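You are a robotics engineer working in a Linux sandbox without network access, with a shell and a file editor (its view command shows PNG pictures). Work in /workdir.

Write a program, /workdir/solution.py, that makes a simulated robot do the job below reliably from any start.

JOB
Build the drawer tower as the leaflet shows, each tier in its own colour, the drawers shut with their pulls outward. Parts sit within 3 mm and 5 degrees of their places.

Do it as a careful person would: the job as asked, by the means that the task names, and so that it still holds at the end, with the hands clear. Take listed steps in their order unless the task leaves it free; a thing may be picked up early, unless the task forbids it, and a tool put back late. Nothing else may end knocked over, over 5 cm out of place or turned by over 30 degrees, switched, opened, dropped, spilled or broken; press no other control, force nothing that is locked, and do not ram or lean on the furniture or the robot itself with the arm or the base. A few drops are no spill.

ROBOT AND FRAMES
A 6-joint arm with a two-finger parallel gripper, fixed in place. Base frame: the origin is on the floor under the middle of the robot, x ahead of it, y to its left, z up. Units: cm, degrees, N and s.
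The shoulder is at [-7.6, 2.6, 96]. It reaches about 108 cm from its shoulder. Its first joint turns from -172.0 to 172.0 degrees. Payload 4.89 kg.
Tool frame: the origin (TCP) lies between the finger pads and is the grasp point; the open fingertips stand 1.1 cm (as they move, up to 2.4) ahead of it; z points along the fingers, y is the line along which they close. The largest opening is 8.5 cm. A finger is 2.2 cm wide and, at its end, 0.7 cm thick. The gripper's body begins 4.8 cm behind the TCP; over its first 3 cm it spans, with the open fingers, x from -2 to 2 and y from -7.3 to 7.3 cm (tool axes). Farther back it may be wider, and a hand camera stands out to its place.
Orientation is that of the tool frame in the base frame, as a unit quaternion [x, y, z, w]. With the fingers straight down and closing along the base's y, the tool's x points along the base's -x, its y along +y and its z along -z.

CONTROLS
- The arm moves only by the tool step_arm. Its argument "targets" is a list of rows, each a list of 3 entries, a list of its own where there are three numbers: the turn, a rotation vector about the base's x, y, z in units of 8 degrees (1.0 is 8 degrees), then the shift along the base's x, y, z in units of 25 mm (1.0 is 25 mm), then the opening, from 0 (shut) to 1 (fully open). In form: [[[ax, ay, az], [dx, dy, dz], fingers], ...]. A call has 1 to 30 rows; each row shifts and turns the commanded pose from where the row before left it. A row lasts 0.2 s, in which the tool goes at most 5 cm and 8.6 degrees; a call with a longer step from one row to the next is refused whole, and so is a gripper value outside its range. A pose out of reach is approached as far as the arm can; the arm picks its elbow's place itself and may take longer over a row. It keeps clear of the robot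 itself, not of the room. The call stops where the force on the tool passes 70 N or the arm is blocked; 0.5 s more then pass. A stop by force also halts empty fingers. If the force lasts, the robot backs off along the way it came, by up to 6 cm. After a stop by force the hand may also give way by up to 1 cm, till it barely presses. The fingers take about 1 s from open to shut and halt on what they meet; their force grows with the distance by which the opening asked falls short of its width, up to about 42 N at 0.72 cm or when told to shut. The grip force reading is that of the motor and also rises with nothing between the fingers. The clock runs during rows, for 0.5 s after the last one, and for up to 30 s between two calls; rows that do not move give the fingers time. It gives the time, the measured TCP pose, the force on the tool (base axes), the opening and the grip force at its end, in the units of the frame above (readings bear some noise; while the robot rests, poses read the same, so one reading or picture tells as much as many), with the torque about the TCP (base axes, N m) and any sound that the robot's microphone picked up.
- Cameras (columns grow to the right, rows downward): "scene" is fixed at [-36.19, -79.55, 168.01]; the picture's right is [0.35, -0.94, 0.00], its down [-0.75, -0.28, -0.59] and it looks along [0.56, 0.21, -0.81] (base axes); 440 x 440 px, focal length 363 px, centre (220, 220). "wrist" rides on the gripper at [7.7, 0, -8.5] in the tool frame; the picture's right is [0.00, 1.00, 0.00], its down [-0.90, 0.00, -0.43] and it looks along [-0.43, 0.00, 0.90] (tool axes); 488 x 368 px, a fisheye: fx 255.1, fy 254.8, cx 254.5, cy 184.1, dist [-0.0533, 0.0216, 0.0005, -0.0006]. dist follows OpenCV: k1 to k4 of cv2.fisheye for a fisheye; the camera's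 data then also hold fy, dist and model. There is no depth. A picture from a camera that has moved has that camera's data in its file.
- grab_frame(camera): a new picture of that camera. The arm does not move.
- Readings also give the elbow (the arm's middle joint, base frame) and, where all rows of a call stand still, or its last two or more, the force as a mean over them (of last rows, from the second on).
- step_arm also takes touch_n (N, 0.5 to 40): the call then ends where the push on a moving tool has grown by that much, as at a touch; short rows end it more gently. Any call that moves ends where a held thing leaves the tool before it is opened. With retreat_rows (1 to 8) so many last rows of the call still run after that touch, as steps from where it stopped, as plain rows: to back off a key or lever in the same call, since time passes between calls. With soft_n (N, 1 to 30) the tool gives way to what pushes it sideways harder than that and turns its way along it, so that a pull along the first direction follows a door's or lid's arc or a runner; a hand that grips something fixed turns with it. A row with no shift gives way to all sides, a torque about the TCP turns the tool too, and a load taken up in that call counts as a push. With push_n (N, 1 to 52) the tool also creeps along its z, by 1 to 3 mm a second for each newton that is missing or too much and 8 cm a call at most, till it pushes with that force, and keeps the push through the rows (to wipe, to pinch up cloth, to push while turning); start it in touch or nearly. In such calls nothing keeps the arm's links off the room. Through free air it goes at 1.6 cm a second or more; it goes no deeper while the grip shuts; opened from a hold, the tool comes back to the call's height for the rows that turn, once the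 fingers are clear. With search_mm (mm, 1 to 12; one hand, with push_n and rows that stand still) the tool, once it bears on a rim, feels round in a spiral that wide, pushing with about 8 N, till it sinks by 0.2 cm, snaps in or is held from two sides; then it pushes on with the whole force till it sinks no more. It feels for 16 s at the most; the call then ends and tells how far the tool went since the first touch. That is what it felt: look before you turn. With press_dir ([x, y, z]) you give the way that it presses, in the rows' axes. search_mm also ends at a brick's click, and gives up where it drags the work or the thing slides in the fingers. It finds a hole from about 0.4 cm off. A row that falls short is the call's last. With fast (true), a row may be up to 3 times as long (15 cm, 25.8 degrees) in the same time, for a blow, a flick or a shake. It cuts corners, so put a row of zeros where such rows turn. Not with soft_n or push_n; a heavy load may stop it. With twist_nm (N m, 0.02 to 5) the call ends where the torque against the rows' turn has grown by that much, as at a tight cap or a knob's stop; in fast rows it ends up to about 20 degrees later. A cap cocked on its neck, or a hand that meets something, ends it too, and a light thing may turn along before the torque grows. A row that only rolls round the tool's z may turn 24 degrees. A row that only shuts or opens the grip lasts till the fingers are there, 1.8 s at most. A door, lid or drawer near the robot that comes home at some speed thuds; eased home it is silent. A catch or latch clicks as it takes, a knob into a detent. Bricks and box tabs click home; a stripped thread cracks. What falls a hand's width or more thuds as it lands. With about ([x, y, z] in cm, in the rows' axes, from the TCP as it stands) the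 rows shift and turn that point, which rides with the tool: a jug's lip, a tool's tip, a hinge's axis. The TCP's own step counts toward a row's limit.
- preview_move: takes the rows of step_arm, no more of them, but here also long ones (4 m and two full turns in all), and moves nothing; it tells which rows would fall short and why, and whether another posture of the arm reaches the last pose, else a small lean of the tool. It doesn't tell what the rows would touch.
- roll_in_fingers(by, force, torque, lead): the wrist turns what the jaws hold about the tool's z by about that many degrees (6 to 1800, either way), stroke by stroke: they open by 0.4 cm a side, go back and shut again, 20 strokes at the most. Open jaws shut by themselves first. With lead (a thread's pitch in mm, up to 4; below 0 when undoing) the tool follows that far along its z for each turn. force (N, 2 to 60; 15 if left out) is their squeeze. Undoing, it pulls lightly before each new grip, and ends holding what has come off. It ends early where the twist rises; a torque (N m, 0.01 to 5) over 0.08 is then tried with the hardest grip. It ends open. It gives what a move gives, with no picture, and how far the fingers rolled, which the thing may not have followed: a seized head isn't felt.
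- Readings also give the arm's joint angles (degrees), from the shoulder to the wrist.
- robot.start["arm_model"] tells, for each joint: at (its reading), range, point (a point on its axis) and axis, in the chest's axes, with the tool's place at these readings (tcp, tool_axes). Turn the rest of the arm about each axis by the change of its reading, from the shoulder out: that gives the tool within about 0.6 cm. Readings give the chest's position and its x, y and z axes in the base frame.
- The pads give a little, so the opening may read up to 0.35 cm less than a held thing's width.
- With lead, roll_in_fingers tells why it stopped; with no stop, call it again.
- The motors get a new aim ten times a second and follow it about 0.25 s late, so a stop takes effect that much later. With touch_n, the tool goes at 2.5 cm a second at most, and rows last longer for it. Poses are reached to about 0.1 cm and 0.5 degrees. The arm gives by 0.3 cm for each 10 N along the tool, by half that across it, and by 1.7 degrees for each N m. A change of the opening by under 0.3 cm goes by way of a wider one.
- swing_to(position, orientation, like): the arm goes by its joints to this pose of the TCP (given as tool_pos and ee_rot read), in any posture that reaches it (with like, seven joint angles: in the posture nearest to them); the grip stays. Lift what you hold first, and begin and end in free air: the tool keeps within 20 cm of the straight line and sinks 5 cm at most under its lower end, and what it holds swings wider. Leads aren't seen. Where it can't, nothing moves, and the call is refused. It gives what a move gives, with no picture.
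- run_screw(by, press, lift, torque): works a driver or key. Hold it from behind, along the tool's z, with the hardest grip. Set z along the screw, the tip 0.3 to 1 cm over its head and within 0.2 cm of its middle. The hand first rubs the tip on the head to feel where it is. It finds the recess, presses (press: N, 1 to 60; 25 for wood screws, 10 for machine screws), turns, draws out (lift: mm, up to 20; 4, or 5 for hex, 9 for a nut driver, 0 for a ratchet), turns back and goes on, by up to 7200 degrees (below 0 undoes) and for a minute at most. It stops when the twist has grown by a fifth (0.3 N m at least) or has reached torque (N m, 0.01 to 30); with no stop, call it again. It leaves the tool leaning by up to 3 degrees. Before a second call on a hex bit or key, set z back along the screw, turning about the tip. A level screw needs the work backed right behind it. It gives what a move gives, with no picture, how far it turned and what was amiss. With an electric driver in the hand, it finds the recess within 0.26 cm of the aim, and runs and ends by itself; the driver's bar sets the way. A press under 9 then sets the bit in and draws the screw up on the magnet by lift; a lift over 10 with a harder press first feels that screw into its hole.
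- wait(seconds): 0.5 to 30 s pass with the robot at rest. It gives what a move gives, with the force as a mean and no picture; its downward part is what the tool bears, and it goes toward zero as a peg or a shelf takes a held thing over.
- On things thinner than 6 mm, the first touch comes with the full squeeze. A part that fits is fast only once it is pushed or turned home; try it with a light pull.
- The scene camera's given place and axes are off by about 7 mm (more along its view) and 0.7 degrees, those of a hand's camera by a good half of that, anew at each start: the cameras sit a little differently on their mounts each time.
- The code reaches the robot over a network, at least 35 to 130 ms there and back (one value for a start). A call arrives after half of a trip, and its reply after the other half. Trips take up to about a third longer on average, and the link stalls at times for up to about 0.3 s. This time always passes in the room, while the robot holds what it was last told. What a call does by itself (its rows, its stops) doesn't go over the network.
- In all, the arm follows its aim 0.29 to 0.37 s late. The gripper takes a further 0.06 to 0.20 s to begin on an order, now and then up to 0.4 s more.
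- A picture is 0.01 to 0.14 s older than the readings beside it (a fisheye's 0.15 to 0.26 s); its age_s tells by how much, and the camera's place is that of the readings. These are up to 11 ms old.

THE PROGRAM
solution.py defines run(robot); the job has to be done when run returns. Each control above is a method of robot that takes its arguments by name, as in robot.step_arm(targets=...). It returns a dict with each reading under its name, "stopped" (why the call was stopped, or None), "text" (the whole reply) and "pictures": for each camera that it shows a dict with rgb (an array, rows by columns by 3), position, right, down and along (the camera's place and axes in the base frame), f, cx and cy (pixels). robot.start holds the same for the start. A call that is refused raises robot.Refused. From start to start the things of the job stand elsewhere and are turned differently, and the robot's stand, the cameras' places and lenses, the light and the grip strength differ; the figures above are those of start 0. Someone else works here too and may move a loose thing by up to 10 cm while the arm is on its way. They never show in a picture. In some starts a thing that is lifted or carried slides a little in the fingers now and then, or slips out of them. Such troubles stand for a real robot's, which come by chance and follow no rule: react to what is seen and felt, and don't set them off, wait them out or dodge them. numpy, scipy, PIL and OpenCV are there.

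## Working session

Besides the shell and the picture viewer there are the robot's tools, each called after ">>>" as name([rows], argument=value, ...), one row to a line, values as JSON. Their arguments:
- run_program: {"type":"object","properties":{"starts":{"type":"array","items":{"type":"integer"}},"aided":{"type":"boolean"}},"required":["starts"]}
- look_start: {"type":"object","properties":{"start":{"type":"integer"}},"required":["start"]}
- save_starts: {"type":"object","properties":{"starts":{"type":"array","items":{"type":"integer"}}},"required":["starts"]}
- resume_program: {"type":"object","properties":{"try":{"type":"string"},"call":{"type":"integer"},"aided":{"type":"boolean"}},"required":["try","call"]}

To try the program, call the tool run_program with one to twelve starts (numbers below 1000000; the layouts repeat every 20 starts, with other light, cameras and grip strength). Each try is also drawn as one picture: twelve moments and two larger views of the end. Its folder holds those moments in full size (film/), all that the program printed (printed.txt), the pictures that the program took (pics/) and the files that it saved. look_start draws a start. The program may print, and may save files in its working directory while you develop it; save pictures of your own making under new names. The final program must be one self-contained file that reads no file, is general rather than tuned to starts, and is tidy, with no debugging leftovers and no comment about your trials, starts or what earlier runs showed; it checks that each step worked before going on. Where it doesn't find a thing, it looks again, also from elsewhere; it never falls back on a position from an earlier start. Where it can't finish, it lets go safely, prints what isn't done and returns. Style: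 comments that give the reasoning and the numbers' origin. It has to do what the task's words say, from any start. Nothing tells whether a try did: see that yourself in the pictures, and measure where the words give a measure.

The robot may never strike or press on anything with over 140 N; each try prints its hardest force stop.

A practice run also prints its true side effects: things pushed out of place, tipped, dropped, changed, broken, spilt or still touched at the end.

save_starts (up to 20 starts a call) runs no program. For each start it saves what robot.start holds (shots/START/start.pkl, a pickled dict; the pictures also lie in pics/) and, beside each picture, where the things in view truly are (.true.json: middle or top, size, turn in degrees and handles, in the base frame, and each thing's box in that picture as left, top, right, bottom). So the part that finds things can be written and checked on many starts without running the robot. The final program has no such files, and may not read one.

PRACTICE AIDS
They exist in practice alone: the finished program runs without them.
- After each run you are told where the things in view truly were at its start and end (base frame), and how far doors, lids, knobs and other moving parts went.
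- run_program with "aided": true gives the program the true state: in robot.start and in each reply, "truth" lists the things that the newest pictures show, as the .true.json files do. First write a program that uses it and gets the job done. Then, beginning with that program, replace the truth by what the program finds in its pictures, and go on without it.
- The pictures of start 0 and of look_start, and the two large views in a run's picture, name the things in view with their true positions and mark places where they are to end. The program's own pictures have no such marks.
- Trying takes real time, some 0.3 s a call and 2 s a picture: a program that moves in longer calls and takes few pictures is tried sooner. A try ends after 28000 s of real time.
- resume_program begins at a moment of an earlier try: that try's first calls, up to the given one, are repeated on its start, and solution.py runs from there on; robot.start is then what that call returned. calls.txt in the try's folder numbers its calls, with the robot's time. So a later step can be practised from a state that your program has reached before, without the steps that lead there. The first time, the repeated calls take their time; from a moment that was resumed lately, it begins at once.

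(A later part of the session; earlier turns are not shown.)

```bash
cd /workdir; cat src/50_finding.py src/55_paths.py src/60_arm.py
```

```text
# ---------------------------------------------------------------------------
# Finding: pictures are laid flat onto level planes, where templates are slid over them.
# ---------------------------------------------------------------------------

class Chart:
    """Maps of colours and of edges, for any height, averaged over the views."""

    DIRECTIONS = 12

    def __init__(self, views, spots, margin, cell, hiders=()):
        """It covers the spots and `margin` around them. What the `hiders` hide is left out."""
        self.views, self.cell, self.hiders, self.layers = views, cell, hiders, {}
        spots = np.atleast_2d(spots)[:, :2]
        axes = [np.arange(a - margin, b + margin, cell) for a, b in zip(spots.min(0), spots.max(0))]
        self.xy = np.stack(np.meshgrid(*axes, indexing="ij"), -1)
        self.free = [view.uncovered() for view in views]

    def layer(self, z):
        """Keys are the colours' names, the numbers of the edges' directions, and "seen"."""
        if z not in self.layers:
            size, sums = self.xy.shape[:2], collections.defaultdict(float)
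            points = np.c_[self.xy.reshape(-1, 2), np.full(np.prod(size), z)]
            for view, free in zip(self.views, self.free):
                uv, inside = view.project(points)
                for part in self.hiders:
                    back, outline = inverse(part.pose), part.shape.outline + [[-0.4], [0.4]]
                    inside &= ~ray_blocked(carry(back, view.camera[:3, 3]), carry(back, points), outline)
                uv = uv.reshape(*size, 2).astype(np.float32)
                seen = inside.reshape(size) * cv2.remap(free, uv, None, cv2.INTER_NEAREST)
                # A view counts less the farther off and the more aslant it is.
                rays = points - view.camera[:3, 3]
                weight = (seen * (30 * rays[:, 2] / (rays ** 2).sum(1)).reshape(size) ** 4).astype(np.float32)
                if weight.any():
                    sums["seen"] += weight
                    for key, value in self.features(view.colours(uv)):
                        sums[key] += weight * value
            total = sums.pop("seen", np.zeros(size, np.float32))
            self.layers[z] = collections.defaultdict(lambda: 0 * total, seen=total)
            self.layers[z].update({key: value / (total + 1e-6) for key, value in sums.items()})
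        return self.layers[z]

    def features(self, flat):
        for colour, mask in colour_masks(flat).items():
            yield colour, cv2.blur(mask.astype(np.float32), (3, 3))
        gx, gy = (cv2.Sobel(flat, -1, *order, scale=1 / 8) for order in ((0, 1), (1, 0)))
        cosine, sine = (cv2.GaussianBlur(part.sum(2), (0, 0), 0.8) for part in (gx * gx - gy * gy, 2 * gx * gy))
        for i in range(self.DIRECTIONS):
            angle = 2 * np.pi * i / self.DIRECTIONS
            across = np.maximum(0, -float(np.cos(angle)) * cosine - float(np.sin(angle)) * sine)
            strength = across / (across + 0.02 ** 2)
            # Only edges within some 20 degrees of this direction count.
            yield i, strength * (across / (np.hypot(cosine, sine) + 1e-9)) ** 2

    def places(self, template, yaws, count):
        """The best places (score, pose) for a template of rows (x, y, z, colour or direction, weight)."""
        xy = np.array([row[:2] for row in template])
        margin = int(np.linalg.norm(xy, axis=1).max() / self.cell) + 2
        padded, size, peaks = {}, self.xy.shape[:2], []
        for yaw in yaws:
            score = np.zeros(size, np.float32)
            offsets = np.round(xy @ turn(z=yaw)[:2, :2].T / self.cell).astype(int) + margin
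            for (i, j), (_, _, z, feature, weight) in zip(offsets, template):
                if not isinstance(feature, str):
                    feature = round((feature + yaw) * self.DIRECTIONS / 180) % self.DIRECTIONS
                key = round(z), feature, weight
                if key not in padded:
                    padded[key] = np.pad(np.float32(weight) * self.layer(round(z))[feature], margin)
                score += padded[key][i:i + size[0], j:j + size[1]]
            cells = np.argwhere((score == cv2.dilate(score, np.ones((7, 7)))) & (score > 0.6 * score.max()))
            peaks += [(score[i, j], *self.xy[i, j], yaw) for i, j in cells]
        best = []
        for score, x, y, yaw in sorted(peaks, reverse=True):
            if all(np.hypot(x - b[1], y - b[2]) > 1.6 or abs(wrap(yaw - b[3])) > 25 for b in best):
                best.append((score, x, y, yaw))
                if len(best) == count:
                    break
        return [(score, shift(x, y) @ turn(z=yaw)) for score, x, y, yaw in best]


# The leaflet is an A3 sheet that leans back by 30 degrees. These are its coloured pictures and
# some blank spots, in cm to the right of and up from the middle of its lower edge.
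LEAFLET_MARKS = {
    "blue": [(10, 4.5), (14.5, 3), (9, 7), (-4, 6), (-16, 4.7), (-8, 14), (8, 13.5), (16, 13.5), (0, 13.3)],
    "pink": [(14.2, 6.2), (-4, 2.3), (-2.8, 7.7), (-13, 8.5), (-16, 1.8), (-16, 11), (-8, 11), (0, 11), (8, 11),
             (16, 11), (-16, 21), (-8, 20.3), (0, 20.5), (8, 20), (16.5, 19.8)],
    "white": [(3, 5), (-9.5, 5), (18.5, 4), (12, 28.5), (-12, 2), (4, 12), (-4, 13), (12, 12), (-4, 19), (4, 19)]}


def find_leaflet(views, hub):
    """The leaflet, or None unless at least half of its marks are seen."""
    template = [(a, b * 0.5, TABLE + b * 0.866, colour, 1 / 34)
                for colour, marks in LEAFLET_MARKS.items() for a, b in marks]
    for share, pose in Chart(views, hub, 130, 0.8).places(template, range(-180, 180, 3), 30):
        # The kit has the same colours. But the leaflet stands behind it and faces the robot, to be read.
        away = pose[:2, 3] - hub[:2]
        if share > 0.5 and length(away) > 70 and away @ pose[:2, 1] > 0.75 * length(away):
            return Part("leaflet", "white", shift(z=TABLE) @ pose @ turn(x=-30))
    return None


def resting(kind, attitude):
    """The pose of a part in this attitude, with its middle over the origin, between table and tray."""
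    shape = SHAPES[kind]
    middle, lowest = carry(attitude, shape.middle), carry(attitude, shape.corners)[:, 2].min()
    return shift(-middle[0], -middle[1], TABLE + TRAY / 2 - lowest) @ attitude


def template_of(part):
    """The level edges and the coloured spots that the part shows from above."""
    shape, rows = part.shape, []
    eye = carry(inverse(part.pose), part.middle + [0, 0, 200])
    points, along = carry(part.pose, shape.points), shape.along @ part.pose[:3, :3].T
    keep = (shape.outer & (np.abs(along[:, 2]) < 0.1) & (shape.outward @ part.pose[2, :3] > 0)
            & ~ray_blocked(eye, shape.probes, shape.boxes))
    for point, way in zip(points[keep], along[keep]):
        if all(length(point - row[:3]) > 0.9 for row in rows):
            rows.append((*point, np.degrees(np.arctan2(way[1], way[0]))))
    spots = carry(part.pose, shape.spots[~ray_blocked(eye, shape.spots, shape.boxes)])
    colour = part.colour
    if colour == "white":       # in shade it is as grey as the trays, so only faces in full light count
        spots, colour = spots[box_distance(carry(inverse(part.pose), spots - [0, 0, 0.04]), shape.boxes) < 0], "bright"
    spots = spots[spots[:, 2] > TABLE + 0.45]
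    spots = spots[::len(spots) // 24 + 1]
    # The few edges across a long part tell more than the many along it.
    counts = collections.Counter(round(row[3]) % 180 for row in rows)
    weights = np.array([counts[round(row[3]) % 180] ** -0.6 for row in rows])
    return ([(*row, 0.6 * weight / weights.sum()) for row, weight in zip(rows, weights)]
            + [(*spot, colour, 0.4 / len(spots)) for spot in spots])


def clash(a, b, slack):
    """Would the two parts reach into each other's outlines by more than `slack`, or be one and the same?"""
    return length(a.middle - b.middle) < 1.5 or any(
        (box_distance(carry(inverse(q.pose) @ p.pose, p.shape.balls[:, :3]), q.shape.outline) - p.shape.balls[:, 3]).min() < -slack
        for p, q in ((a, b), (b, a)))


def shown(part, view, others=()):
    """The share of the part that the view should show."""
    return view.visible(carry(part.pose, part.shape.balls[::3, :3]), others).mean()


def nearest_views(part, views, count):
    """The views that show most of the part, and largest."""
    return sorted(views, key=lambda view: shown(part, view) / length(part.middle - view.camera[:3, 3]))[-count:]


def underside(part):
    """Height of the surface on which the part stands."""
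    return carry(part.pose, part.shape.corners)[:, 2].min() - {"base": FEET, "side": 0.1}.get(part.kind, 0)


def in_rack(part):
    return part.kind in RACKED and tilt_of(part.pose) < 3 and abs(underside(part) - TABLE - TRAY) < 0.2


def levelled(part, level=None):
    """The part's pose with its underside at this level, or else on the table or a tray, whichever is nearer."""
    height = underside(part) - TABLE
    return shift(z=(TRAY * (height > TRAY / 2) if level is None else level) - height) @ part.pose


BORNE_OUT = 0.62    # parts in their true places score 0.75 to 0.98


def judge(part, views, others):
    """How well the pictures bear out the part in its place, from 0 to 1."""
    return support([part], views, others) * min(1, colour_share(part, views, others) / 0.7)


def face_about(part, views, others):
    """Only a pull or a low wall tells front from back, so weigh both ways, over all views so far."""
    if part.kind not in ALIKE:
        twin = part.at(part.pose @ turn(z=180))
        # An edge that is seen speaks for a pose about as much as a missing one against it.
        part.facing += np.subtract(tally([part], views, others), tally([twin], views, others)) @ [1, -0.45]
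        if part.facing < 0:
            part.pose, part.facing = twin.pose, -part.facing


def likely_places(kind, colour, chart, attitudes=(np.eye(4),)):
    """Poses at which the chart looks like such a part, best first."""
    guesses, turns = [], 360 // len(ALIKE.get(kind, [0]))
    for attitude in attitudes:
        model = Part(kind, colour, resting(kind, attitude))
        yaws = range(0, 360 if tilt_of(attitude) else turns, 5)
        guesses += [(score, pose @ model.pose) for score, pose in chart.places(template_of(model), yaws, 40)]
    return [pose for _, pose in sorted(guesses, key=lambda guess: -guess[0])]


def settled(guess, views, others, across=0.7):
    """The guess fitted to the views, on the table or on a tray, whichever they bear out better."""
    racked = guess.kind in RACKED and tilt_of(guess.pose) < 20      # the racks stand on a tray
    tries = [guess.at(levelled(guess, level)) for level in ((TRAY,) if racked else (0, TRAY))]
    for part in tries:
        fit([part], views, others, resting_frame(part), (1, 1, 0.02, 1e-3, 1e-3, 6), (across, 0.7, 0, 0, 0, 4), (3, 2, 2))
    return max(tries, key=lambda part: support([part], views, others))


def confirm(kind, colour, count, poses, views, others):
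    """Fit the first few guesses that lie clear of the `others`; returns up to `count` true parts."""
    guesses = (Part(kind, colour, pose) for pose in poses)
    guesses = (part for part in guesses if not any(clash(part, other, 0.6) for other in others))
    scored, found = [], []
    for guess in itertools.islice(guesses, 3 + 3 * count):
        near = nearest_views(guess, views, 4)
        across = 1.3 if kind in RACKED else 0.7     # the chart may take a thin part's lower edge for its upper one
        part = settled(guess, near, others, across)
        if judge(part, near, others) > 0.4:     # from nearer by, a second fit may get it right
            part = max(part, settled(part, near, others, across), key=lambda part: support([part], near, others))
            face_about(part, nearest_views(part, views, 6), others)
            scored.append((judge(part, near, others), part))
    for score, part in sorted(scored, key=lambda pair: -pair[0]):
        if score > BORNE_OUT and len(found) < count and not any(clash(part, other, 0.3) for other in found + others):
            found.append(part)
    return found


def bare_spots(views, around, reach, things, vacated):
    """A measure for points: how far inside the bare table they lie, or inside a `vacated` part's place."""
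    chart = Chart(views, around, reach, 0.5, things)
    layer, size = chart.layer(TABLE), chart.xy.shape[:2]

    def distance(part):
        cells = np.dstack([chart.xy, np.full(size, part.middle[2])]).reshape(-1, 3)
        return box_distance(carry(inverse(part.pose), cells), part.shape.outline).reshape(size)

    shaded = np.min([distance(part) for part in things], 0) < 4       # shadows have edges too
    plain = np.max([layer[i] for i in range(chart.DIRECTIONS)], 0) < 0.5
    bare = np.where(shaded, layer["bright"] > 0.7, (layer["bright"] > 0.85) & plain)
    for part in vacated:
        on_table = underside(part) < TABLE + TRAY / 2       # on a tray, its rim may be hidden right behind the part
        bare |= distance(part) < (np.where(layer["seen"] > 0, 1.5, 3) if on_table else 0.5)
    bare = np.pad(cv2.morphologyEx(bare.astype(np.uint8), cv2.MORPH_CLOSE, np.ones((2, 2)))[1:-1, 1:-1], 1)
    inside = cv2.distanceTransform(bare, cv2.DIST_L2, 5) * chart.cell

    def depth(points):
        index = np.round((points[..., :2] - chart.xy[0, 0]) / chart.cell).astype(int).clip(0, np.array(size) - 1)
        return inside[index[..., 0], index[..., 1]]
    return depth


# ---------------------------------------------------------------------------
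# Keeping clear.
# ---------------------------------------------------------------------------

def clearance(balls, parts, enough=3.0):
    """The least distance of the balls from the parts, told exactly only below `enough`."""
    least = enough
    low, high = (balls[:, :3] - balls[:, 3:]).min(0), (balls[:, :3] + balls[:, 3:]).max(0)
    for part in parts:
        corners = carry(part.pose, part.shape.corners)
        if max((corners.min(0) - high).max(), (low - corners.max(0)).max()) > least:
            continue
        local = carry(inverse(part.pose), balls[:, :3])
        near = box_distance(local, part.shape.outline) - balls[:, 3] < least
        if near.any():
            least = min(least, (box_distance(local[near], part.shape.boxes) - balls[near, 3]).min())
    return least


class Paths:
    """Plans the hand's ways among the things that are known to stand on the table."""

    SHELF = 133.0       # a wall shelf with a lamp hangs over the table's back, from 133.5 up ...
    SHELF_FROM = 70.0   # ... and from 71 cm off the robot's hub on
    CRUISE = TABLE + 7.5    # clear of any loose part, wherever it may have been put

    def __init__(self, kinematics):
        self.kinematics = kinematics

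    def room(self, tool, gap, things, load=None, joints=None, enough=3.0):
        """How far the arm, the hand and its load (balls in the tool frame) stay from everything."""
        joints = self.kinematics.joints(tool) if joints is None else joints
        if joints is None:
            return -np.inf
        links = self.kinematics.link_balls(joints)
        outward = np.linalg.norm(links[:, :2] - self.kinematics.hub[:2], axis=1)
        shelf = (np.maximum(self.SHELF_FROM - outward, self.SHELF - links[:, 2]) - links[:, 3]).min()
        hand = carry_balls(tool, hand_balls(round(gap, 1)))
        least = min(enough, shelf, (hand[:, 2] - hand[:, 3]).min() - TABLE, (links[:, 2] - links[:, 3]).min() - TABLE - 6)
        least = clearance(hand, things, clearance(links, things, least))
        return least if load is None else clearance(carry_balls(tool, load), things, least)

    def lowest(self, tool, gap, load):
        balls = carry_balls(tool, np.vstack([hand_balls(round(gap, 1)), np.zeros((0, 4)) if load is None else load]))
        return (balls[:, 2] - balls[:, 3]).min()

    def through(self, corners):
        """Straight legs from corner to corner, with a pose every 1.5 cm."""
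        return [[blend(a, b, share) for share in np.linspace(0, 1, int(length(between(a, b)[:3]) / 1.5) + 2)[1:]]
                for a, b in zip(corners, corners[1:]) if length(between(a, b)) > 0.01]

    def legs(self, begin, joints, end, gap, things, load=None):
        """Up, across by the joints, and down: the lowest such way that is clear. None if there is none.

        Far out the arm is stretched, under the shelf or beside the leaflet, so there it also draws back or aside.
        """
        def clear(poses, margin):
            return all(self.room(pose, gap, things, load, enough=margin) >= margin for pose in poses)

        def exits(pose, known=None):
            margin = min(0.5, self.room(pose, gap, things, load, known) - 0.1)
            inward = turn(z=self.kinematics.polar(pose[:3, 3])[1] + 180)
            for rise, back, aside in [*itertools.product((0, 2, 4, 7, 10, 14, 19, -9), (0, 8, 18), [0]),
                                      *itertools.product((4, 7, 10), [4], (-5, 5))]:
                top = shift(*carry(inward, [back, aside, rise])) @ pose
                q = known if known is not None and rise + back == 0 else self.kinematics.joints(top)
                if q is not None and self.lowest(top, gap, load) >= self.CRUISE and self.room(top, gap, things, load, q, 1.0) >= 1.0:
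                    lifted = shift(z=max(0, self.CRUISE - self.lowest(pose, gap, load))) @ pose
                    for corners in ([pose, lifted, top], [pose, top]) if back else ([pose, top],):
                        if clear(sum(self.through(corners), []), margin):
                            yield abs(rise) + 1.5 * back + 3 * abs(aside), corners, q
                            break

        if self.room(end, gap, things, load) < 0.2:
            return None
        pairs = sorted(itertools.product(exits(begin, joints), list(exits(end))), key=lambda p: p[0][0] + p[1][0])
        for (_, up, first), (_, down, last) in pairs:
            # At arm's length, a degree of the first joints is about 1.5 cm; the last one moves little.
            count = int((np.abs(last - first) * [1, 1, 1, 0.4, 0.4, 0.25]).max() / 1.2) + 2
            shares = np.linspace(0, 1, count + 1)[1:]
            path = [first + (last - first) * share for share in shares]
            # The arm lags and sways in mid-way, so it gets more room there.
            margins = np.minimum(2.0, 0.9 + 0.4 * count * np.minimum(shares, 1 - shares))
            order = np.argsort(np.arange(count) % 5, kind="stable")
            if all(self.room(self.kinematics.tool(path[i]), gap, things, load, path[i], margins[i]) >= margins[i]
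                   for i in order):
                return [*self.through(up), [self.kinematics.tool(q) for q in path], *self.through(down[::-1])]
        return None

    def route(self, begin, joints, end, gap, things, load=None):
        """The legs of the direct way or else of one by the robot's side, where there is height to pass the tower."""
        legs = self.legs(begin, joints, end, gap, things, load)
        if legs or self.room(end, gap, things, load) < 0.2:
            return legs

        def inward(pose):
            bearing = self.kinematics.polar(pose[:3, 3])[1]
            return [shift(*self.kinematics.spot(radius, bearing + aside, height)) @ pointing(bearing)
                    for aside, radius, height in itertools.product((0, 10), (48, 56), (104, 97, 91))]

        first = next(filter(None, (self.legs(begin, joints, via, gap, things, load) for via in inward(begin))), None)
        via = next((via for via in inward(end) if self.legs(via, None, end, gap, things, load)), None)
        across = first and via is not None and self.legs(first[-1][-1], None, via, gap, things, load)
        return across and first + across + self.legs(via, None, end, gap, things, load) or None


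# ---------------------------------------------------------------------------
# Moving the arm.
# ---------------------------------------------------------------------------

class Arm:
    """Keeps the commanded pose (the rows are relative to it) and the last readings."""

    def __init__(self, robot):
        self.robot, self.kinematics, self.mount = robot, Kinematics(robot.start), np.eye(4)
        self.opening, self.offset = min(WIDEST, robot.start["finger_gap"]), np.zeros(3)
        self.holding = 0.0      # the width of what the fingers hold
        self.read(robot.start)
        self.aim = self.pose

    def read(self, reply):
        self.reply, self.gap = reply, reply["finger_gap"]
        self.stopped = reply["stopped"] or ("is out of reach" if "out of reach" in reply["text"] else None)
        self.pose = shift(*(reply["tool_pos"] + self.offset))
        self.pose[:3, :3] = Rotation.from_quat(reply["ee_rot"]).as_matrix()
        self.joints = np.delete(reply["joint angles"], 2)
        self.force = np.array(reply.get("mean force") or reply["force"])
        if self.stopped:
            self.aim = self.pose
        log("  SOUND", reply["sound"]) if reply.get("sound") else None
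        if self.holding and (self.gap < self.holding / 2 or "left the tool" in (self.stopped or "")):
            self.holding = 0.0
            log("  LOST", self.pose[:3, 3], self.gap, self.stopped)
            raise Trouble("a part slipped out of the fingers")

    def follow(self, poses, rest=0, **options):
        """One row to each pose, then `rest` rows standing still. False if the touch asked for ended them."""
        poses = [*poses, *[poses[-1] if poses else self.aim] * rest]
        for first in range(0, len(poses), 30):
            rows = []
            for pose in poses[first:first + 30]:
                step, self.aim = between(self.aim, pose), pose
                rows.append([list(step[3:] / 8), list(step[:3] / 2.5), self.opening / WIDEST])
            self.read(self.robot.step_arm(targets=rows, **options))
            if self.stopped and "as much as was asked" not in self.stopped:
                raise Trouble(f"the arm {self.stopped}")
            if self.stopped:
                return False
        return True

    def line(self, goal, stride=3.0, rest=0, **options):
        """Straight to the goal, `stride` cm a row at most."""
        step = between(self.aim, goal)
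        count = max(1, int(np.ceil(max(length(step[:3]) / stride, length(step[3:]) / 7))))
        return self.follow([blend(self.aim, goal, (i + 1) / count) for i in range(count)], rest, **options)

    def along(self, legs, rest=0):
        """Follow legs of closely spaced poses, speeding up and slowing down gently on each."""
        rows = [self.aim]
        for leg in legs:
            path = [rows[-1], *leg]
            steps = np.array([between(a, b) for a, b in zip(path, path[1:])])
            cost = np.maximum(np.linalg.norm(steps[:, :3], axis=1) / 4.2, np.linalg.norm(steps[:, 3:], axis=1) / 7.5)
            marks = np.r_[0, np.cumsum(cost + 1e-9)]
            pace = np.r_[0.3, 0.7, np.ones(max(0, int(np.ceil(marks[-1] - 2)))), 0.7, 0.3]
            index = np.interp(np.cumsum(pace) / pace.sum() * marks[-1], marks, range(len(path)))
            low = np.minimum(index.astype(int), len(path) - 2)
            rows += [blend(path[i], path[i + 1], at - i) for i, at in zip(low, index)]
        return self.follow(rows[1:], rest)

    def settle(self, goal, within=0.05, upright=0.25):
        """The joints stick and slip by about 1 mm, so correct by the readings until the tool is there."""
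        for _ in range(6):
            error = between(self.pose, goal)
            if length(error[:2]) < within and abs(error[2]) < upright and length(error[3:]) < 0.3:
                return
            self.line(nudged(self.aim, 0.8 * error), rest=1)

    def set_fingers(self, gap):
        self.opening, self.holding = float(np.clip(gap, 0, WIDEST)), 0.0
        self.follow([], 1)

    def look(self):
        picture = self.robot.grab_frame(camera="wrist")["pictures"]["wrist"]
        return View(picture, self.mount, self.pose, self.gap)

    def agree_with_camera(self, views):
        """The tool's readings are some 0.4 mm off the camera's; views with different headings tell how."""
        slopes = np.vstack([np.c_[view.tool[:2, :3], np.eye(2)] for view in views])
        gaps = np.concatenate([view.given[:2, 3] - view.tool[:2, 3] for view in views])
        self.offset[:2] = np.linalg.lstsq(slopes, gaps, rcond=None)[0][3:].clip(-0.15, 0.15)

    def overview(self):
        return View(self.robot.grab_frame(camera="scene")["pictures"]["scene"], np.eye(4))

    def unfold(self, bearing):
        """From wherever the arm starts, bring it into the posture of Kinematics, high over the table's near edge."""
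        goal = self.kinematics.joints(shift(*self.kinematics.spot(50, bearing, 106)) @ pointing(bearing))
        if self.joints[1] < -45:
            self.swing_over()
        self.along([[self.kinematics.tool(q) for q in np.linspace(self.joints, goal, 40)[1:]]], rest=1)

    def swing_over(self):
        """Bent over backward, the arm lies beside the robot's mast, which stands at (-8.5, -18).

        With the first joint at 10 degrees the mast is 15 cm off the arm's free side. There the upper arm
        rises with the hand hanging down. Short swings keep to that way.
        """
        corners = [self.joints, (10, *self.joints[1:5], 0), (10, -30, 80, 50, 90, 0), (10, 0, 95, 95, 90, 0)]
        for begin, end in zip(corners, corners[1:]):
            for q in np.linspace(begin, end, int(np.abs(np.subtract(end, begin))[:3].max() / 45) + 2)[1:]:
                pose = self.kinematics.tool(q)
                self.read(self.robot.swing_to(position=list(pose[:3, 3]), like=list(np.insert(q, 2, 0)),
                                              orientation=list(Rotation.from_matrix(pose[:3, :3]).as_quat())))
                self.aim = self.pose
                log("swing", q, self.joints, self.stopped, self.reply["time"])
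                if np.abs(self.joints - q).max() > 20:
                    raise Trouble("the arm did not swing over")
```

```bash
cd /workdir; cat src/65_grips.py src/70_surveyor.py
```

```text
# ---------------------------------------------------------------------------
# Where the parts belong, and where they can be held.
# ---------------------------------------------------------------------------

def floor_of(tier):
    """Height above the table of the surface on which tier 0, 1, 2 or the top's load (3) stands."""
    return FEET + tier * TIER + PLATE


DRAWER_Y = -0.15    # shut, as the leaflet's view from above shows it: 1 mm short of the back wall
SMALL_X = 3.1       # midway between the deck's middle rib and a side

WIDE_PLACE = shift(0, DRAWER_Y, floor_of(0))

# The leaflet's steps 1 to 11: kind, colour and place in the tower's frame.
STEPS = [
    ("base", "pink", shift(z=FEET)),
    *[("side", "pink", shift(x, 0, floor_of(0))) for x in (-SIDE_X, SIDE_X)],
    ("wide drawer", "pink", WIDE_PLACE),
    *[("divider", "yellow", shift(x, DRAWER_Y, floor_of(0) + 0.28)) for x in (-GROOVE_X, GROOVE_X)],
    ("deck", "white", shift(z=FEET + TIER)),
    *[("side", "white", shift(x, 0, floor_of(1))) for x in (-SIDE_X, SIDE_X)],
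    ("deck", "blue", shift(z=FEET + 2 * TIER)),
    *[("side", "blue", shift(x, 0, floor_of(2))) for x in (-SIDE_X, SIDE_X)],
    ("top", "blue", shift(z=FEET + 3 * TIER)),
    *[("small drawer", colour, shift(x, DRAWER_Y, floor_of(tier)))
      for tier, colour in ((1, "white"), (2, "blue")) for x in (-SMALL_X, SMALL_X)],
    ("cup", "pink", shift(3.265, 2.09, floor_of(3))),
]

# For each kind: the lowest point that the fingertips may reach (x, y, z), the axis along which the
# fingers close, the width between them, and a cost for being off balance.
BACK_WALL = [(x, 4.815, 1.9, "y", 0.37, abs(x) / 2) for x in (0, -3, 3)]
HOLDS = {
    "base": BACK_WALL,
    "deck": BACK_WALL,
    "top": [(0.86, 1.25, 0.9, "x", 0.34, 0), (0.86, -1.85, 0.9, "x", 0.34, 0.3), (2.9, -0.29, 0.9, "y", 0.34, 0.8),
            (-1.3, 4.455, 0.9, "y", 0.31, 2), (-1.3, -4.455, 0.9, "y", 0.31, 2)],
    "side": [(0, y, 1.8, "x", 0.87, abs(y) / 2) for y in (0, -2.5, 2.5)],
    "divider": [(0, y, 2.25, "x", 0.3, abs(y)) for y in (0, -2, 2)],
    "wide drawer": [(0, -4.54, 2.87, "y", 0.25, 0), (-3.9, -4.54, 2.0, "y", 0.25, 2), (3.9, -4.54, 2.0, "y", 0.25, 2),
                    (0, 4.54, 2.0, "y", 0.25, 0), (-5.84, 0, 2.0, "x", 0.25, 1), (5.84, 0, 2.0, "x", 0.25, 1)],
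    # The higher hold passes over a tray's rim.
    "small drawer": [(0, y, z, "x", 5.8, abs(y) / 6 + 2 * (z - 1.3)) for y in (0, -3.2, 3.2) for z in (1.3, 1.9)]
                    + [(0, 4.54, 2.0, "y", 0.25, 2), (0, -4.54, 2.87, "y", 0.25, 2.5),
                       (-2.755, 0, 2.0, "x", 0.25, 1.5), (2.755, 0, 2.0, "x", 0.25, 1.5)],
    "cup": [(0, 0, 3.2, axis, 4.2, 0) for axis in "xy"],
}

PEEP = 5.0      # gap through which the camera sees a part between the fingers
BALANCED = 4.1  # a drawer that stands out less than this has its weight on the deck
HEADROOM = 7.0  # the hand rises so far to come clear of a side
LET_GO = 1.0    # how much wider than a part the fingers open to leave it
# How far a part must rise to be out of its rack, and how far it sinks into its place in the tower.
LIFT = {"side": 6.5, "divider": 4.5, "base": 3, "deck": 3, "top": 3, "wide drawer": 3, "small drawer": 3, "cup": 3}
LEAD_IN = {"side": 0.7, "divider": 3.87, "deck": 0.7, "top": 0.7, "wide drawer": 4.6, "cup": 1.6}


class Grip:
    """The tool's pose in a part's frame, with the fingers' gap when holding and when passing it.

    The hand leans only about the line along which the fingers close. Where that does not reach a far side,
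    the fingers come askew by `tip` and so tip the side, as far as its tabs' play in the rack allows.
    """

    def __init__(self, hold, heading, lean, tip):
        x, y, z, _, self.width, cost = hold
        self.cost = cost + abs(lean) / 10 + abs(tip) / 2
        self.open = min(WIDEST, self.width + 1.6 + abs(tip) / 8)
        corner = 1.1 * abs(np.sin(np.radians(lean)))       # a leaning fingertip's corner dips
        # The tips move ahead as they close, so the shut fingers decide.
        self.tool = shift(x, y, z + corner) @ pointing(heading, lean) @ shift(z=-tip_ahead(self.width))
        self.taking = turn(y=tip) @ self.tool


@functools.cache
def grips_for(kind):
    """All grips, best first."""
    tips = range(-12, 13, 4) if kind == "side" else [0]
    return sorted((Grip(hold, (90 if hold[3] == "x" else 0) + side, lean, tip)
                   for hold in HOLDS[kind] for side in (0, 180) for lean in range(-50, 51, 10) for tip in tips),
                  key=lambda grip: grip.cost)


# ---------------------------------------------------------------------------
# Getting about and keeping track of the parts.
# ---------------------------------------------------------------------------

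class Surveyor:
    def __init__(self, robot):
        self.robot, self.arm = robot, Arm(robot)
        self.kinematics, self.paths = self.arm.kinematics, Paths(self.arm.kinematics)
        self.leaflet, self.loose, self.built = None, [], []
        self.held = self.grip = self.held_view = None
        self.in_hand = self.as_taken = None     # the held part's pose in the tool frame, now and at first
        self.usual = 1.0        # how well its edges showed when it was taken
        self.slid = False       # the held part has moved in the fingers
        self.vacated = []       # where parts stood before
        self.failed = []        # the grips that have come to nothing in the present step
        self.survey, self.surveyed, self.sweeps = [], [], 0

    def things(self, *but):
        return [part for part in [self.leaflet, *self.loose, *self.built] if part is not None and part not in but]

    @property
    def tower(self):
        return self.built[0].pose @ shift(z=-FEET)

    @property
    def ahead(self):
        """The bearing of the leaflet; the kit is laid out to both sides of it."""
        return self.kinematics.polar(self.leaflet.middle)[1]

    def load(self):
        return None if self.held is None else carry_balls(self.in_hand, self.held.shape.balls)

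    def way_to(self, goal):
        return self.paths.route(self.arm.pose, self.arm.joints, goal, self.arm.gap, self.things(), self.load())

    def go(self, goal, legs=None):
        arm = self.arm
        legs = legs or self.way_to(goal)
        if legs is None:
            raise Trouble("there is no clear way for the arm")
        if length(between(arm.aim, arm.pose)[:3]) > 0.6:
            arm.aim = arm.pose
        # Down among the parts, one may stand where it is not known, so the last stretch is felt for.
        guarded = len(legs) > 1 and self.paths.lowest(goal, arm.gap, self.load()) < self.paths.CRUISE
        arm.along(legs[:-1] if guarded else legs, rest=0 if guarded else 2)
        if guarded and not arm.line(goal, 0.5, rest=1, touch_n=8):
            raise Trouble("the hand met something on its way")

    def look(self):
        if self.held is not None:
            self.held.pose = self.arm.pose @ self.in_hand
        return self.arm.look()

    def look_at(self, spot, distance, turns, lean=0):
        """A picture of the spot, from the first of these headings (from straight out) that can be had."""
        bearing = self.kinematics.polar(spot)[1]
        for more, heading in itertools.product((0, 15, -15, 30, -30, 45), turns):
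            # The picture is clear of the fingers round a ray that is 11 degrees off the tool's z.
            camera = shift(*spot) @ pointing(bearing + heading, lean + more) @ turn(y=-11) @ shift(z=-distance)
            goal = camera @ turn(y=11) @ shift(-7.7, 0, 8.5)
            if self.paths.room(goal, self.arm.gap if self.held else WIDEST, self.things(), self.load()) > 1.5:
                legs = self.way_to(goal)
                if legs:
                    self.go(goal, legs)
                    if not self.held and self.arm.opening < WIDEST:
                        self.arm.set_fingers(WIDEST)
                    return [self.look()]
        return []

    def face_tower(self, height, aside=0):
        """A picture of the tower's front at this height."""
        spot = carry(self.tower, [0, -3, height])
        heading, distance = wrap(yaw_of(self.tower) + 90 - self.kinematics.polar(spot)[1]), 31 if self.held else 26
        # Between the robot and a near tower there may only be room to look from the side.
        views = (self.look_at(spot, distance, (heading + aside) * np.array([1, 0.5, 0]), 30)
                 or self.look_at(spot, distance + 4, heading + np.array([25, -25, 50, -50]) * (np.sign(aside) or 1), 30))
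        if not views:
            raise Trouble("the tower's front cannot be looked at")
        return views

    # --- Finding ---

    def sweep(self):
        """Pictures along two arcs round the hub, each time from other places."""
        views, stagger = [], (0, 7, -5)[self.sweeps % 3]
        self.sweeps += 1
        for radius, height, lean, bearings in ((52, 103, 0, (30, 8, -14, -36)), (74, 97, 12, (-36, -14, 8, 30))):
            for bearing in np.add(bearings, self.ahead + stagger):
                # The first joint may not get that far, and the tower may stand in the way.
                for up, less in itertools.product((0, 6), (0, 4, 8, 12)):
                    goal = shift(*self.kinematics.spot(radius, bearing + less, height + up)) @ pointing(bearing, lean)
                    legs = self.way_to(goal) if self.paths.room(goal, WIDEST, self.things(), self.load()) > 2 else None
                    if legs:
                        self.go(goal, legs)
                        views.append(self.look())
                        break
        if len(views) < 3:
            raise Trouble("the table cannot be looked over")
        return views

    def whole_chart(self, views, cell):
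        return Chart(views, [self.kinematics.spot(r, self.ahead + b, 0) for r in (35, 110) for b in range(-55, 50, 5)], 2, cell)

    def missing(self, kind, colour, count):
        return count - sum((part.kind, part.colour) == (kind, colour) for part in [*self.things(), self.held] if part)

    def lacking(self):
        return [(kind, colour) for kind, colour, count in KIT if self.missing(kind, colour, count)]

    def rack_slots(self, kind):
        """The slots in which such parts stand or stood, and the next ones."""
        known = [part.pose for part in self.loose + self.vacated if part.kind == kind and in_rack(part)]
        slots = []
        for step, pose in itertools.product((0, 1, -1, 2, -2), known):
            slot = pose @ shift(step * RACKED[kind])
            if all(length((slot - other)[:3, 3]) > 1.5 for other in slots):
                slots.append(slot)
        return slots

    def find_missing(self, chart, kit=KIT):
        for kind, colour, count in kit:
            while self.missing(kind, colour, count):
                # Racked parts hide each other and look like a tray's rim, so the first one found gives the rack.
                poses = (kind in RACKED and self.rack_slots(kind)) or likely_places(kind, colour, chart)
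                found = confirm(kind, colour, 1 if kind in RACKED else self.missing(kind, colour, count),
                                poses, chart.views, self.things())
                self.loose += found
                if not found or kind not in RACKED:
                    break

    def calibrate_camera(self, views):
        """Seeing the same parts from all sides shows how the camera really sits on the hand."""
        target = min(self.loose, key=lambda part: abs(self.kinematics.polar(part.middle)[0] - 60))
        close = [view for distance, heading, lean in ((22, 0, 15), (27, -110, 0), (20, -60, -10), (20, 60, -10), (27, 110, 0))
                 for view in self.look_at(target.middle, distance, [heading, 0.7 * heading], lean)]
        for _ in range(3):
            for view in close:
                align(view, self.loose)
            calibrate(self.loose, views + close, (4, 3, 2), 2)
        # The camera's height shows least well. But each part lies on the table or a tray, which ties it down.
        rises = np.linspace(-0.5, 0.5, 101)
        heights = np.array([underside(part) - TABLE for part in self.loose]) + rises[:, None]
        misfit = np.minimum(np.abs(heights), np.abs(heights - TRAY)).clip(0, 0.15).sum(1)
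        rise = rises[(misfit + 0.2 * np.abs(rises)).argmin()]
        self.arm.mount[:3, 3] += rise * views[0].given[2, :3]
        for part in self.loose:
            part.pose = levelled(part.at(shift(z=rise) @ part.pose))
        calibrate(self.loose, views + close, (4, 3, 2, 2), 1e-3)
        # With the camera well placed, these views score 0.8 and more.
        if len(close) < 3 or min(support(self.loose, [view], []) for view in close) < 0.7:
            raise Trouble("the hand camera's pictures do not agree with each other")
        self.arm.agree_with_camera(views + close)
        log("mount", untwist(self.arm.mount), rise, self.arm.offset)
        return close

    def review(self, views):
        """Forget the loose parts that these fresh views should show but do not; returns them."""
        gone = []
        for part in self.loose:
            showing = [view for view in views if shown(part, view, self.things(part)) > 0.6
                       and length(part.middle - view.camera[:3, 3]) < 40]
            if showing and not self.refit(part, nearest_views(part, showing, 2)):
                gone.append(part)
        self.loose = [part for part in self.loose if part not in gone]
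        self.vacated += gone
        return gone

    def look_around(self, spot):
        """Take stock anew near this spot; a part may have been moved by up to 10 cm."""
        spot = np.r_[spot[:2], TABLE + 2]
        views = [view for turns in ([-50, -25], [0], [50, 25]) for view in self.look_at(spot, 31, turns)]
        self.review(views)
        self.find_missing(Chart(views, spot, 22, 0.3))
        log("around", spot, len(views), "lacking", self.lacking())
        return views

    def search(self):
        """Look for the missing parts: along the racks from near by, then over the whole table."""
        for kind in RACKED:
            slots = self.rack_slots(kind)
            if slots and any(lacked == kind for lacked, _ in self.lacking()):
                self.look_around(max((slot[:3, 3] for slot in slots[:6]), key=self.kinematics.polar))
        if self.lacking():
            views = self.sweep()
            self.review(views)
            self.find_missing(self.whole_chart(views, 0.35))
        log("search: lacking", self.lacking())

    def find_leaflet(self):
        """If the arm hides the leaflet from the scene camera, it turns aside."""
        hub, begin = shift(*self.kinematics.hub), self.arm.pose
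        for angle in (0, 30, -15):
            if angle:
                self.arm.line(hub @ turn(z=angle) @ inverse(hub) @ begin, rest=2)
            self.leaflet = find_leaflet([self.arm.overview()], self.kinematics.hub)
            if self.leaflet:
                return
        raise Trouble("the leaflet was not found")

    def take_stock(self):
        if self.leaflet is None:
            self.find_leaflet()
        if not self.sweeps:
            self.arm.unfold(self.ahead + 20)
        views, self.loose = self.sweep(), []
        for _ in range(2):      # the first parts found already show most of the camera's error
            if set(self.lacking()) & {entry[:2] for entry in KIT[:5]}:
                self.find_missing(self.whole_chart(views, 0.5), KIT[:5])
                calibrate(self.loose, views, (6, 5, 4, 3, 2), 2)
        if len(self.loose) < 3:
            raise Trouble("too few of the large parts were found to check the camera by")
        close = self.calibrate_camera(views)
        for part in self.review(close):
            close += self.look_around(part.middle)
        self.survey = views + close
        self.find_missing(self.whole_chart(self.survey, 0.35))
        self.search()
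        if self.lacking() and self.sweeps < 4:      # one part may have been taken for another, so begin anew once
            raise Trouble("no {1} {0} was found".format(*self.lacking()[0]))
        self.surveyed = [part.at(part.pose) for part in self.things()]

    # --- Measuring ---

    def refit(self, part, views, enough=BORNE_OUT):
        """Measure a resting part anew. False if it is no longer there."""
        others = self.things(part)
        trial = settled(part, views, others)
        trial.facing = part.facing
        face_about(trial, views, others)
        score = judge(trial, views, others)
        log("  refit", views[-1].id, part, round(score, 2), round(trial.facing, 1), between(part.pose, trial.pose))
        if score > enough:
            part.pose, part.facing = trial.pose, trial.facing
        return score > enough

    def measure_held(self, resting=False):
        """Take a picture and see how the part lies in the fingers; returns the picture."""
        view, part, tool, others = self.look(), self.held, self.arm.pose, self.things()
        pads = tool @ shift(z=tip_ahead(self.grip.width) - 1)
        if part.kind in RACKED:
            part.pose = tool @ self.as_taken
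            self.slid = track_edgewise(part, view, grip_frame(part, pads))
        elif resting:       # not lifted yet, so it is still level
            fit([part], [view], others, grip_frame(part, pads), (0.15, 0.1, 0.05, 0.3, 0.15, 0.5), (0.3, 0.15, 0, 0, 0, 0), (3, 2, 2))
            log("  taken", view.id, part, untwist(inverse(self.in_hand) @ inverse(tool) @ part.pose))
        else:
            track_held(part, view, others, grip_frame(part, pads), self.usual)
        score = support([part], [view], others)
        if score < 0.3:
            raise Trouble(f"the {part} is not seen in the fingers")
        self.in_hand, self.held_view, self.usual = inverse(tool) @ part.pose, view, score if resting else self.usual
        return view

    def measure_built(self, parts, riders, views):
        """Fit built parts as one; the riders, which include them, are moved along."""
        held = [self.held] if self.held else []
        move(riders, np.eye(4), untwist(nudge_of(riders, views, self.things(*riders) + held)))
        others = self.things(*parts) + held
        trials = steady_fit(parts, views, others)
        score = support(trials, views, others)
        log("  track", views[0].id, parts[0], round(score, 2), untwist(inverse(parts[0].pose) @ trials[0].pose)[[0, 1, 5]])
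        if score < 0.45:
            raise Trouble(f"the {parts[0]} is not seen where it was built")
        move(riders, np.eye(4), untwist(trials[0].pose @ inverse(parts[0].pose)))

    def tier_at(self, place):
        """The plates and sides round this place. Only they count, as each joint has a little play."""
        floor = self.tower[2, 3] + FEET + (place[2, 3] - 0.5) // TIER * TIER
        return [part for part in self.built
                if part.kind in ("base", "deck", "top", "side") and -0.3 < part.pose[2, 3] - floor < TIER + 0.3]

    def datum(self, kind, place, views=None):
        """The tower's frame as the parts show it on which this one is seated."""
        if views:
            self.measure_built(self.tier_at(place), self.built, views)
        if kind != "divider":
            return self.tower
        inside = [part for part in self.built if part.kind in ("wide drawer", "divider")]
        if views:
            self.measure_built(inside, inside, views)
        return inside[0].pose @ inverse(WIDE_PLACE)
```

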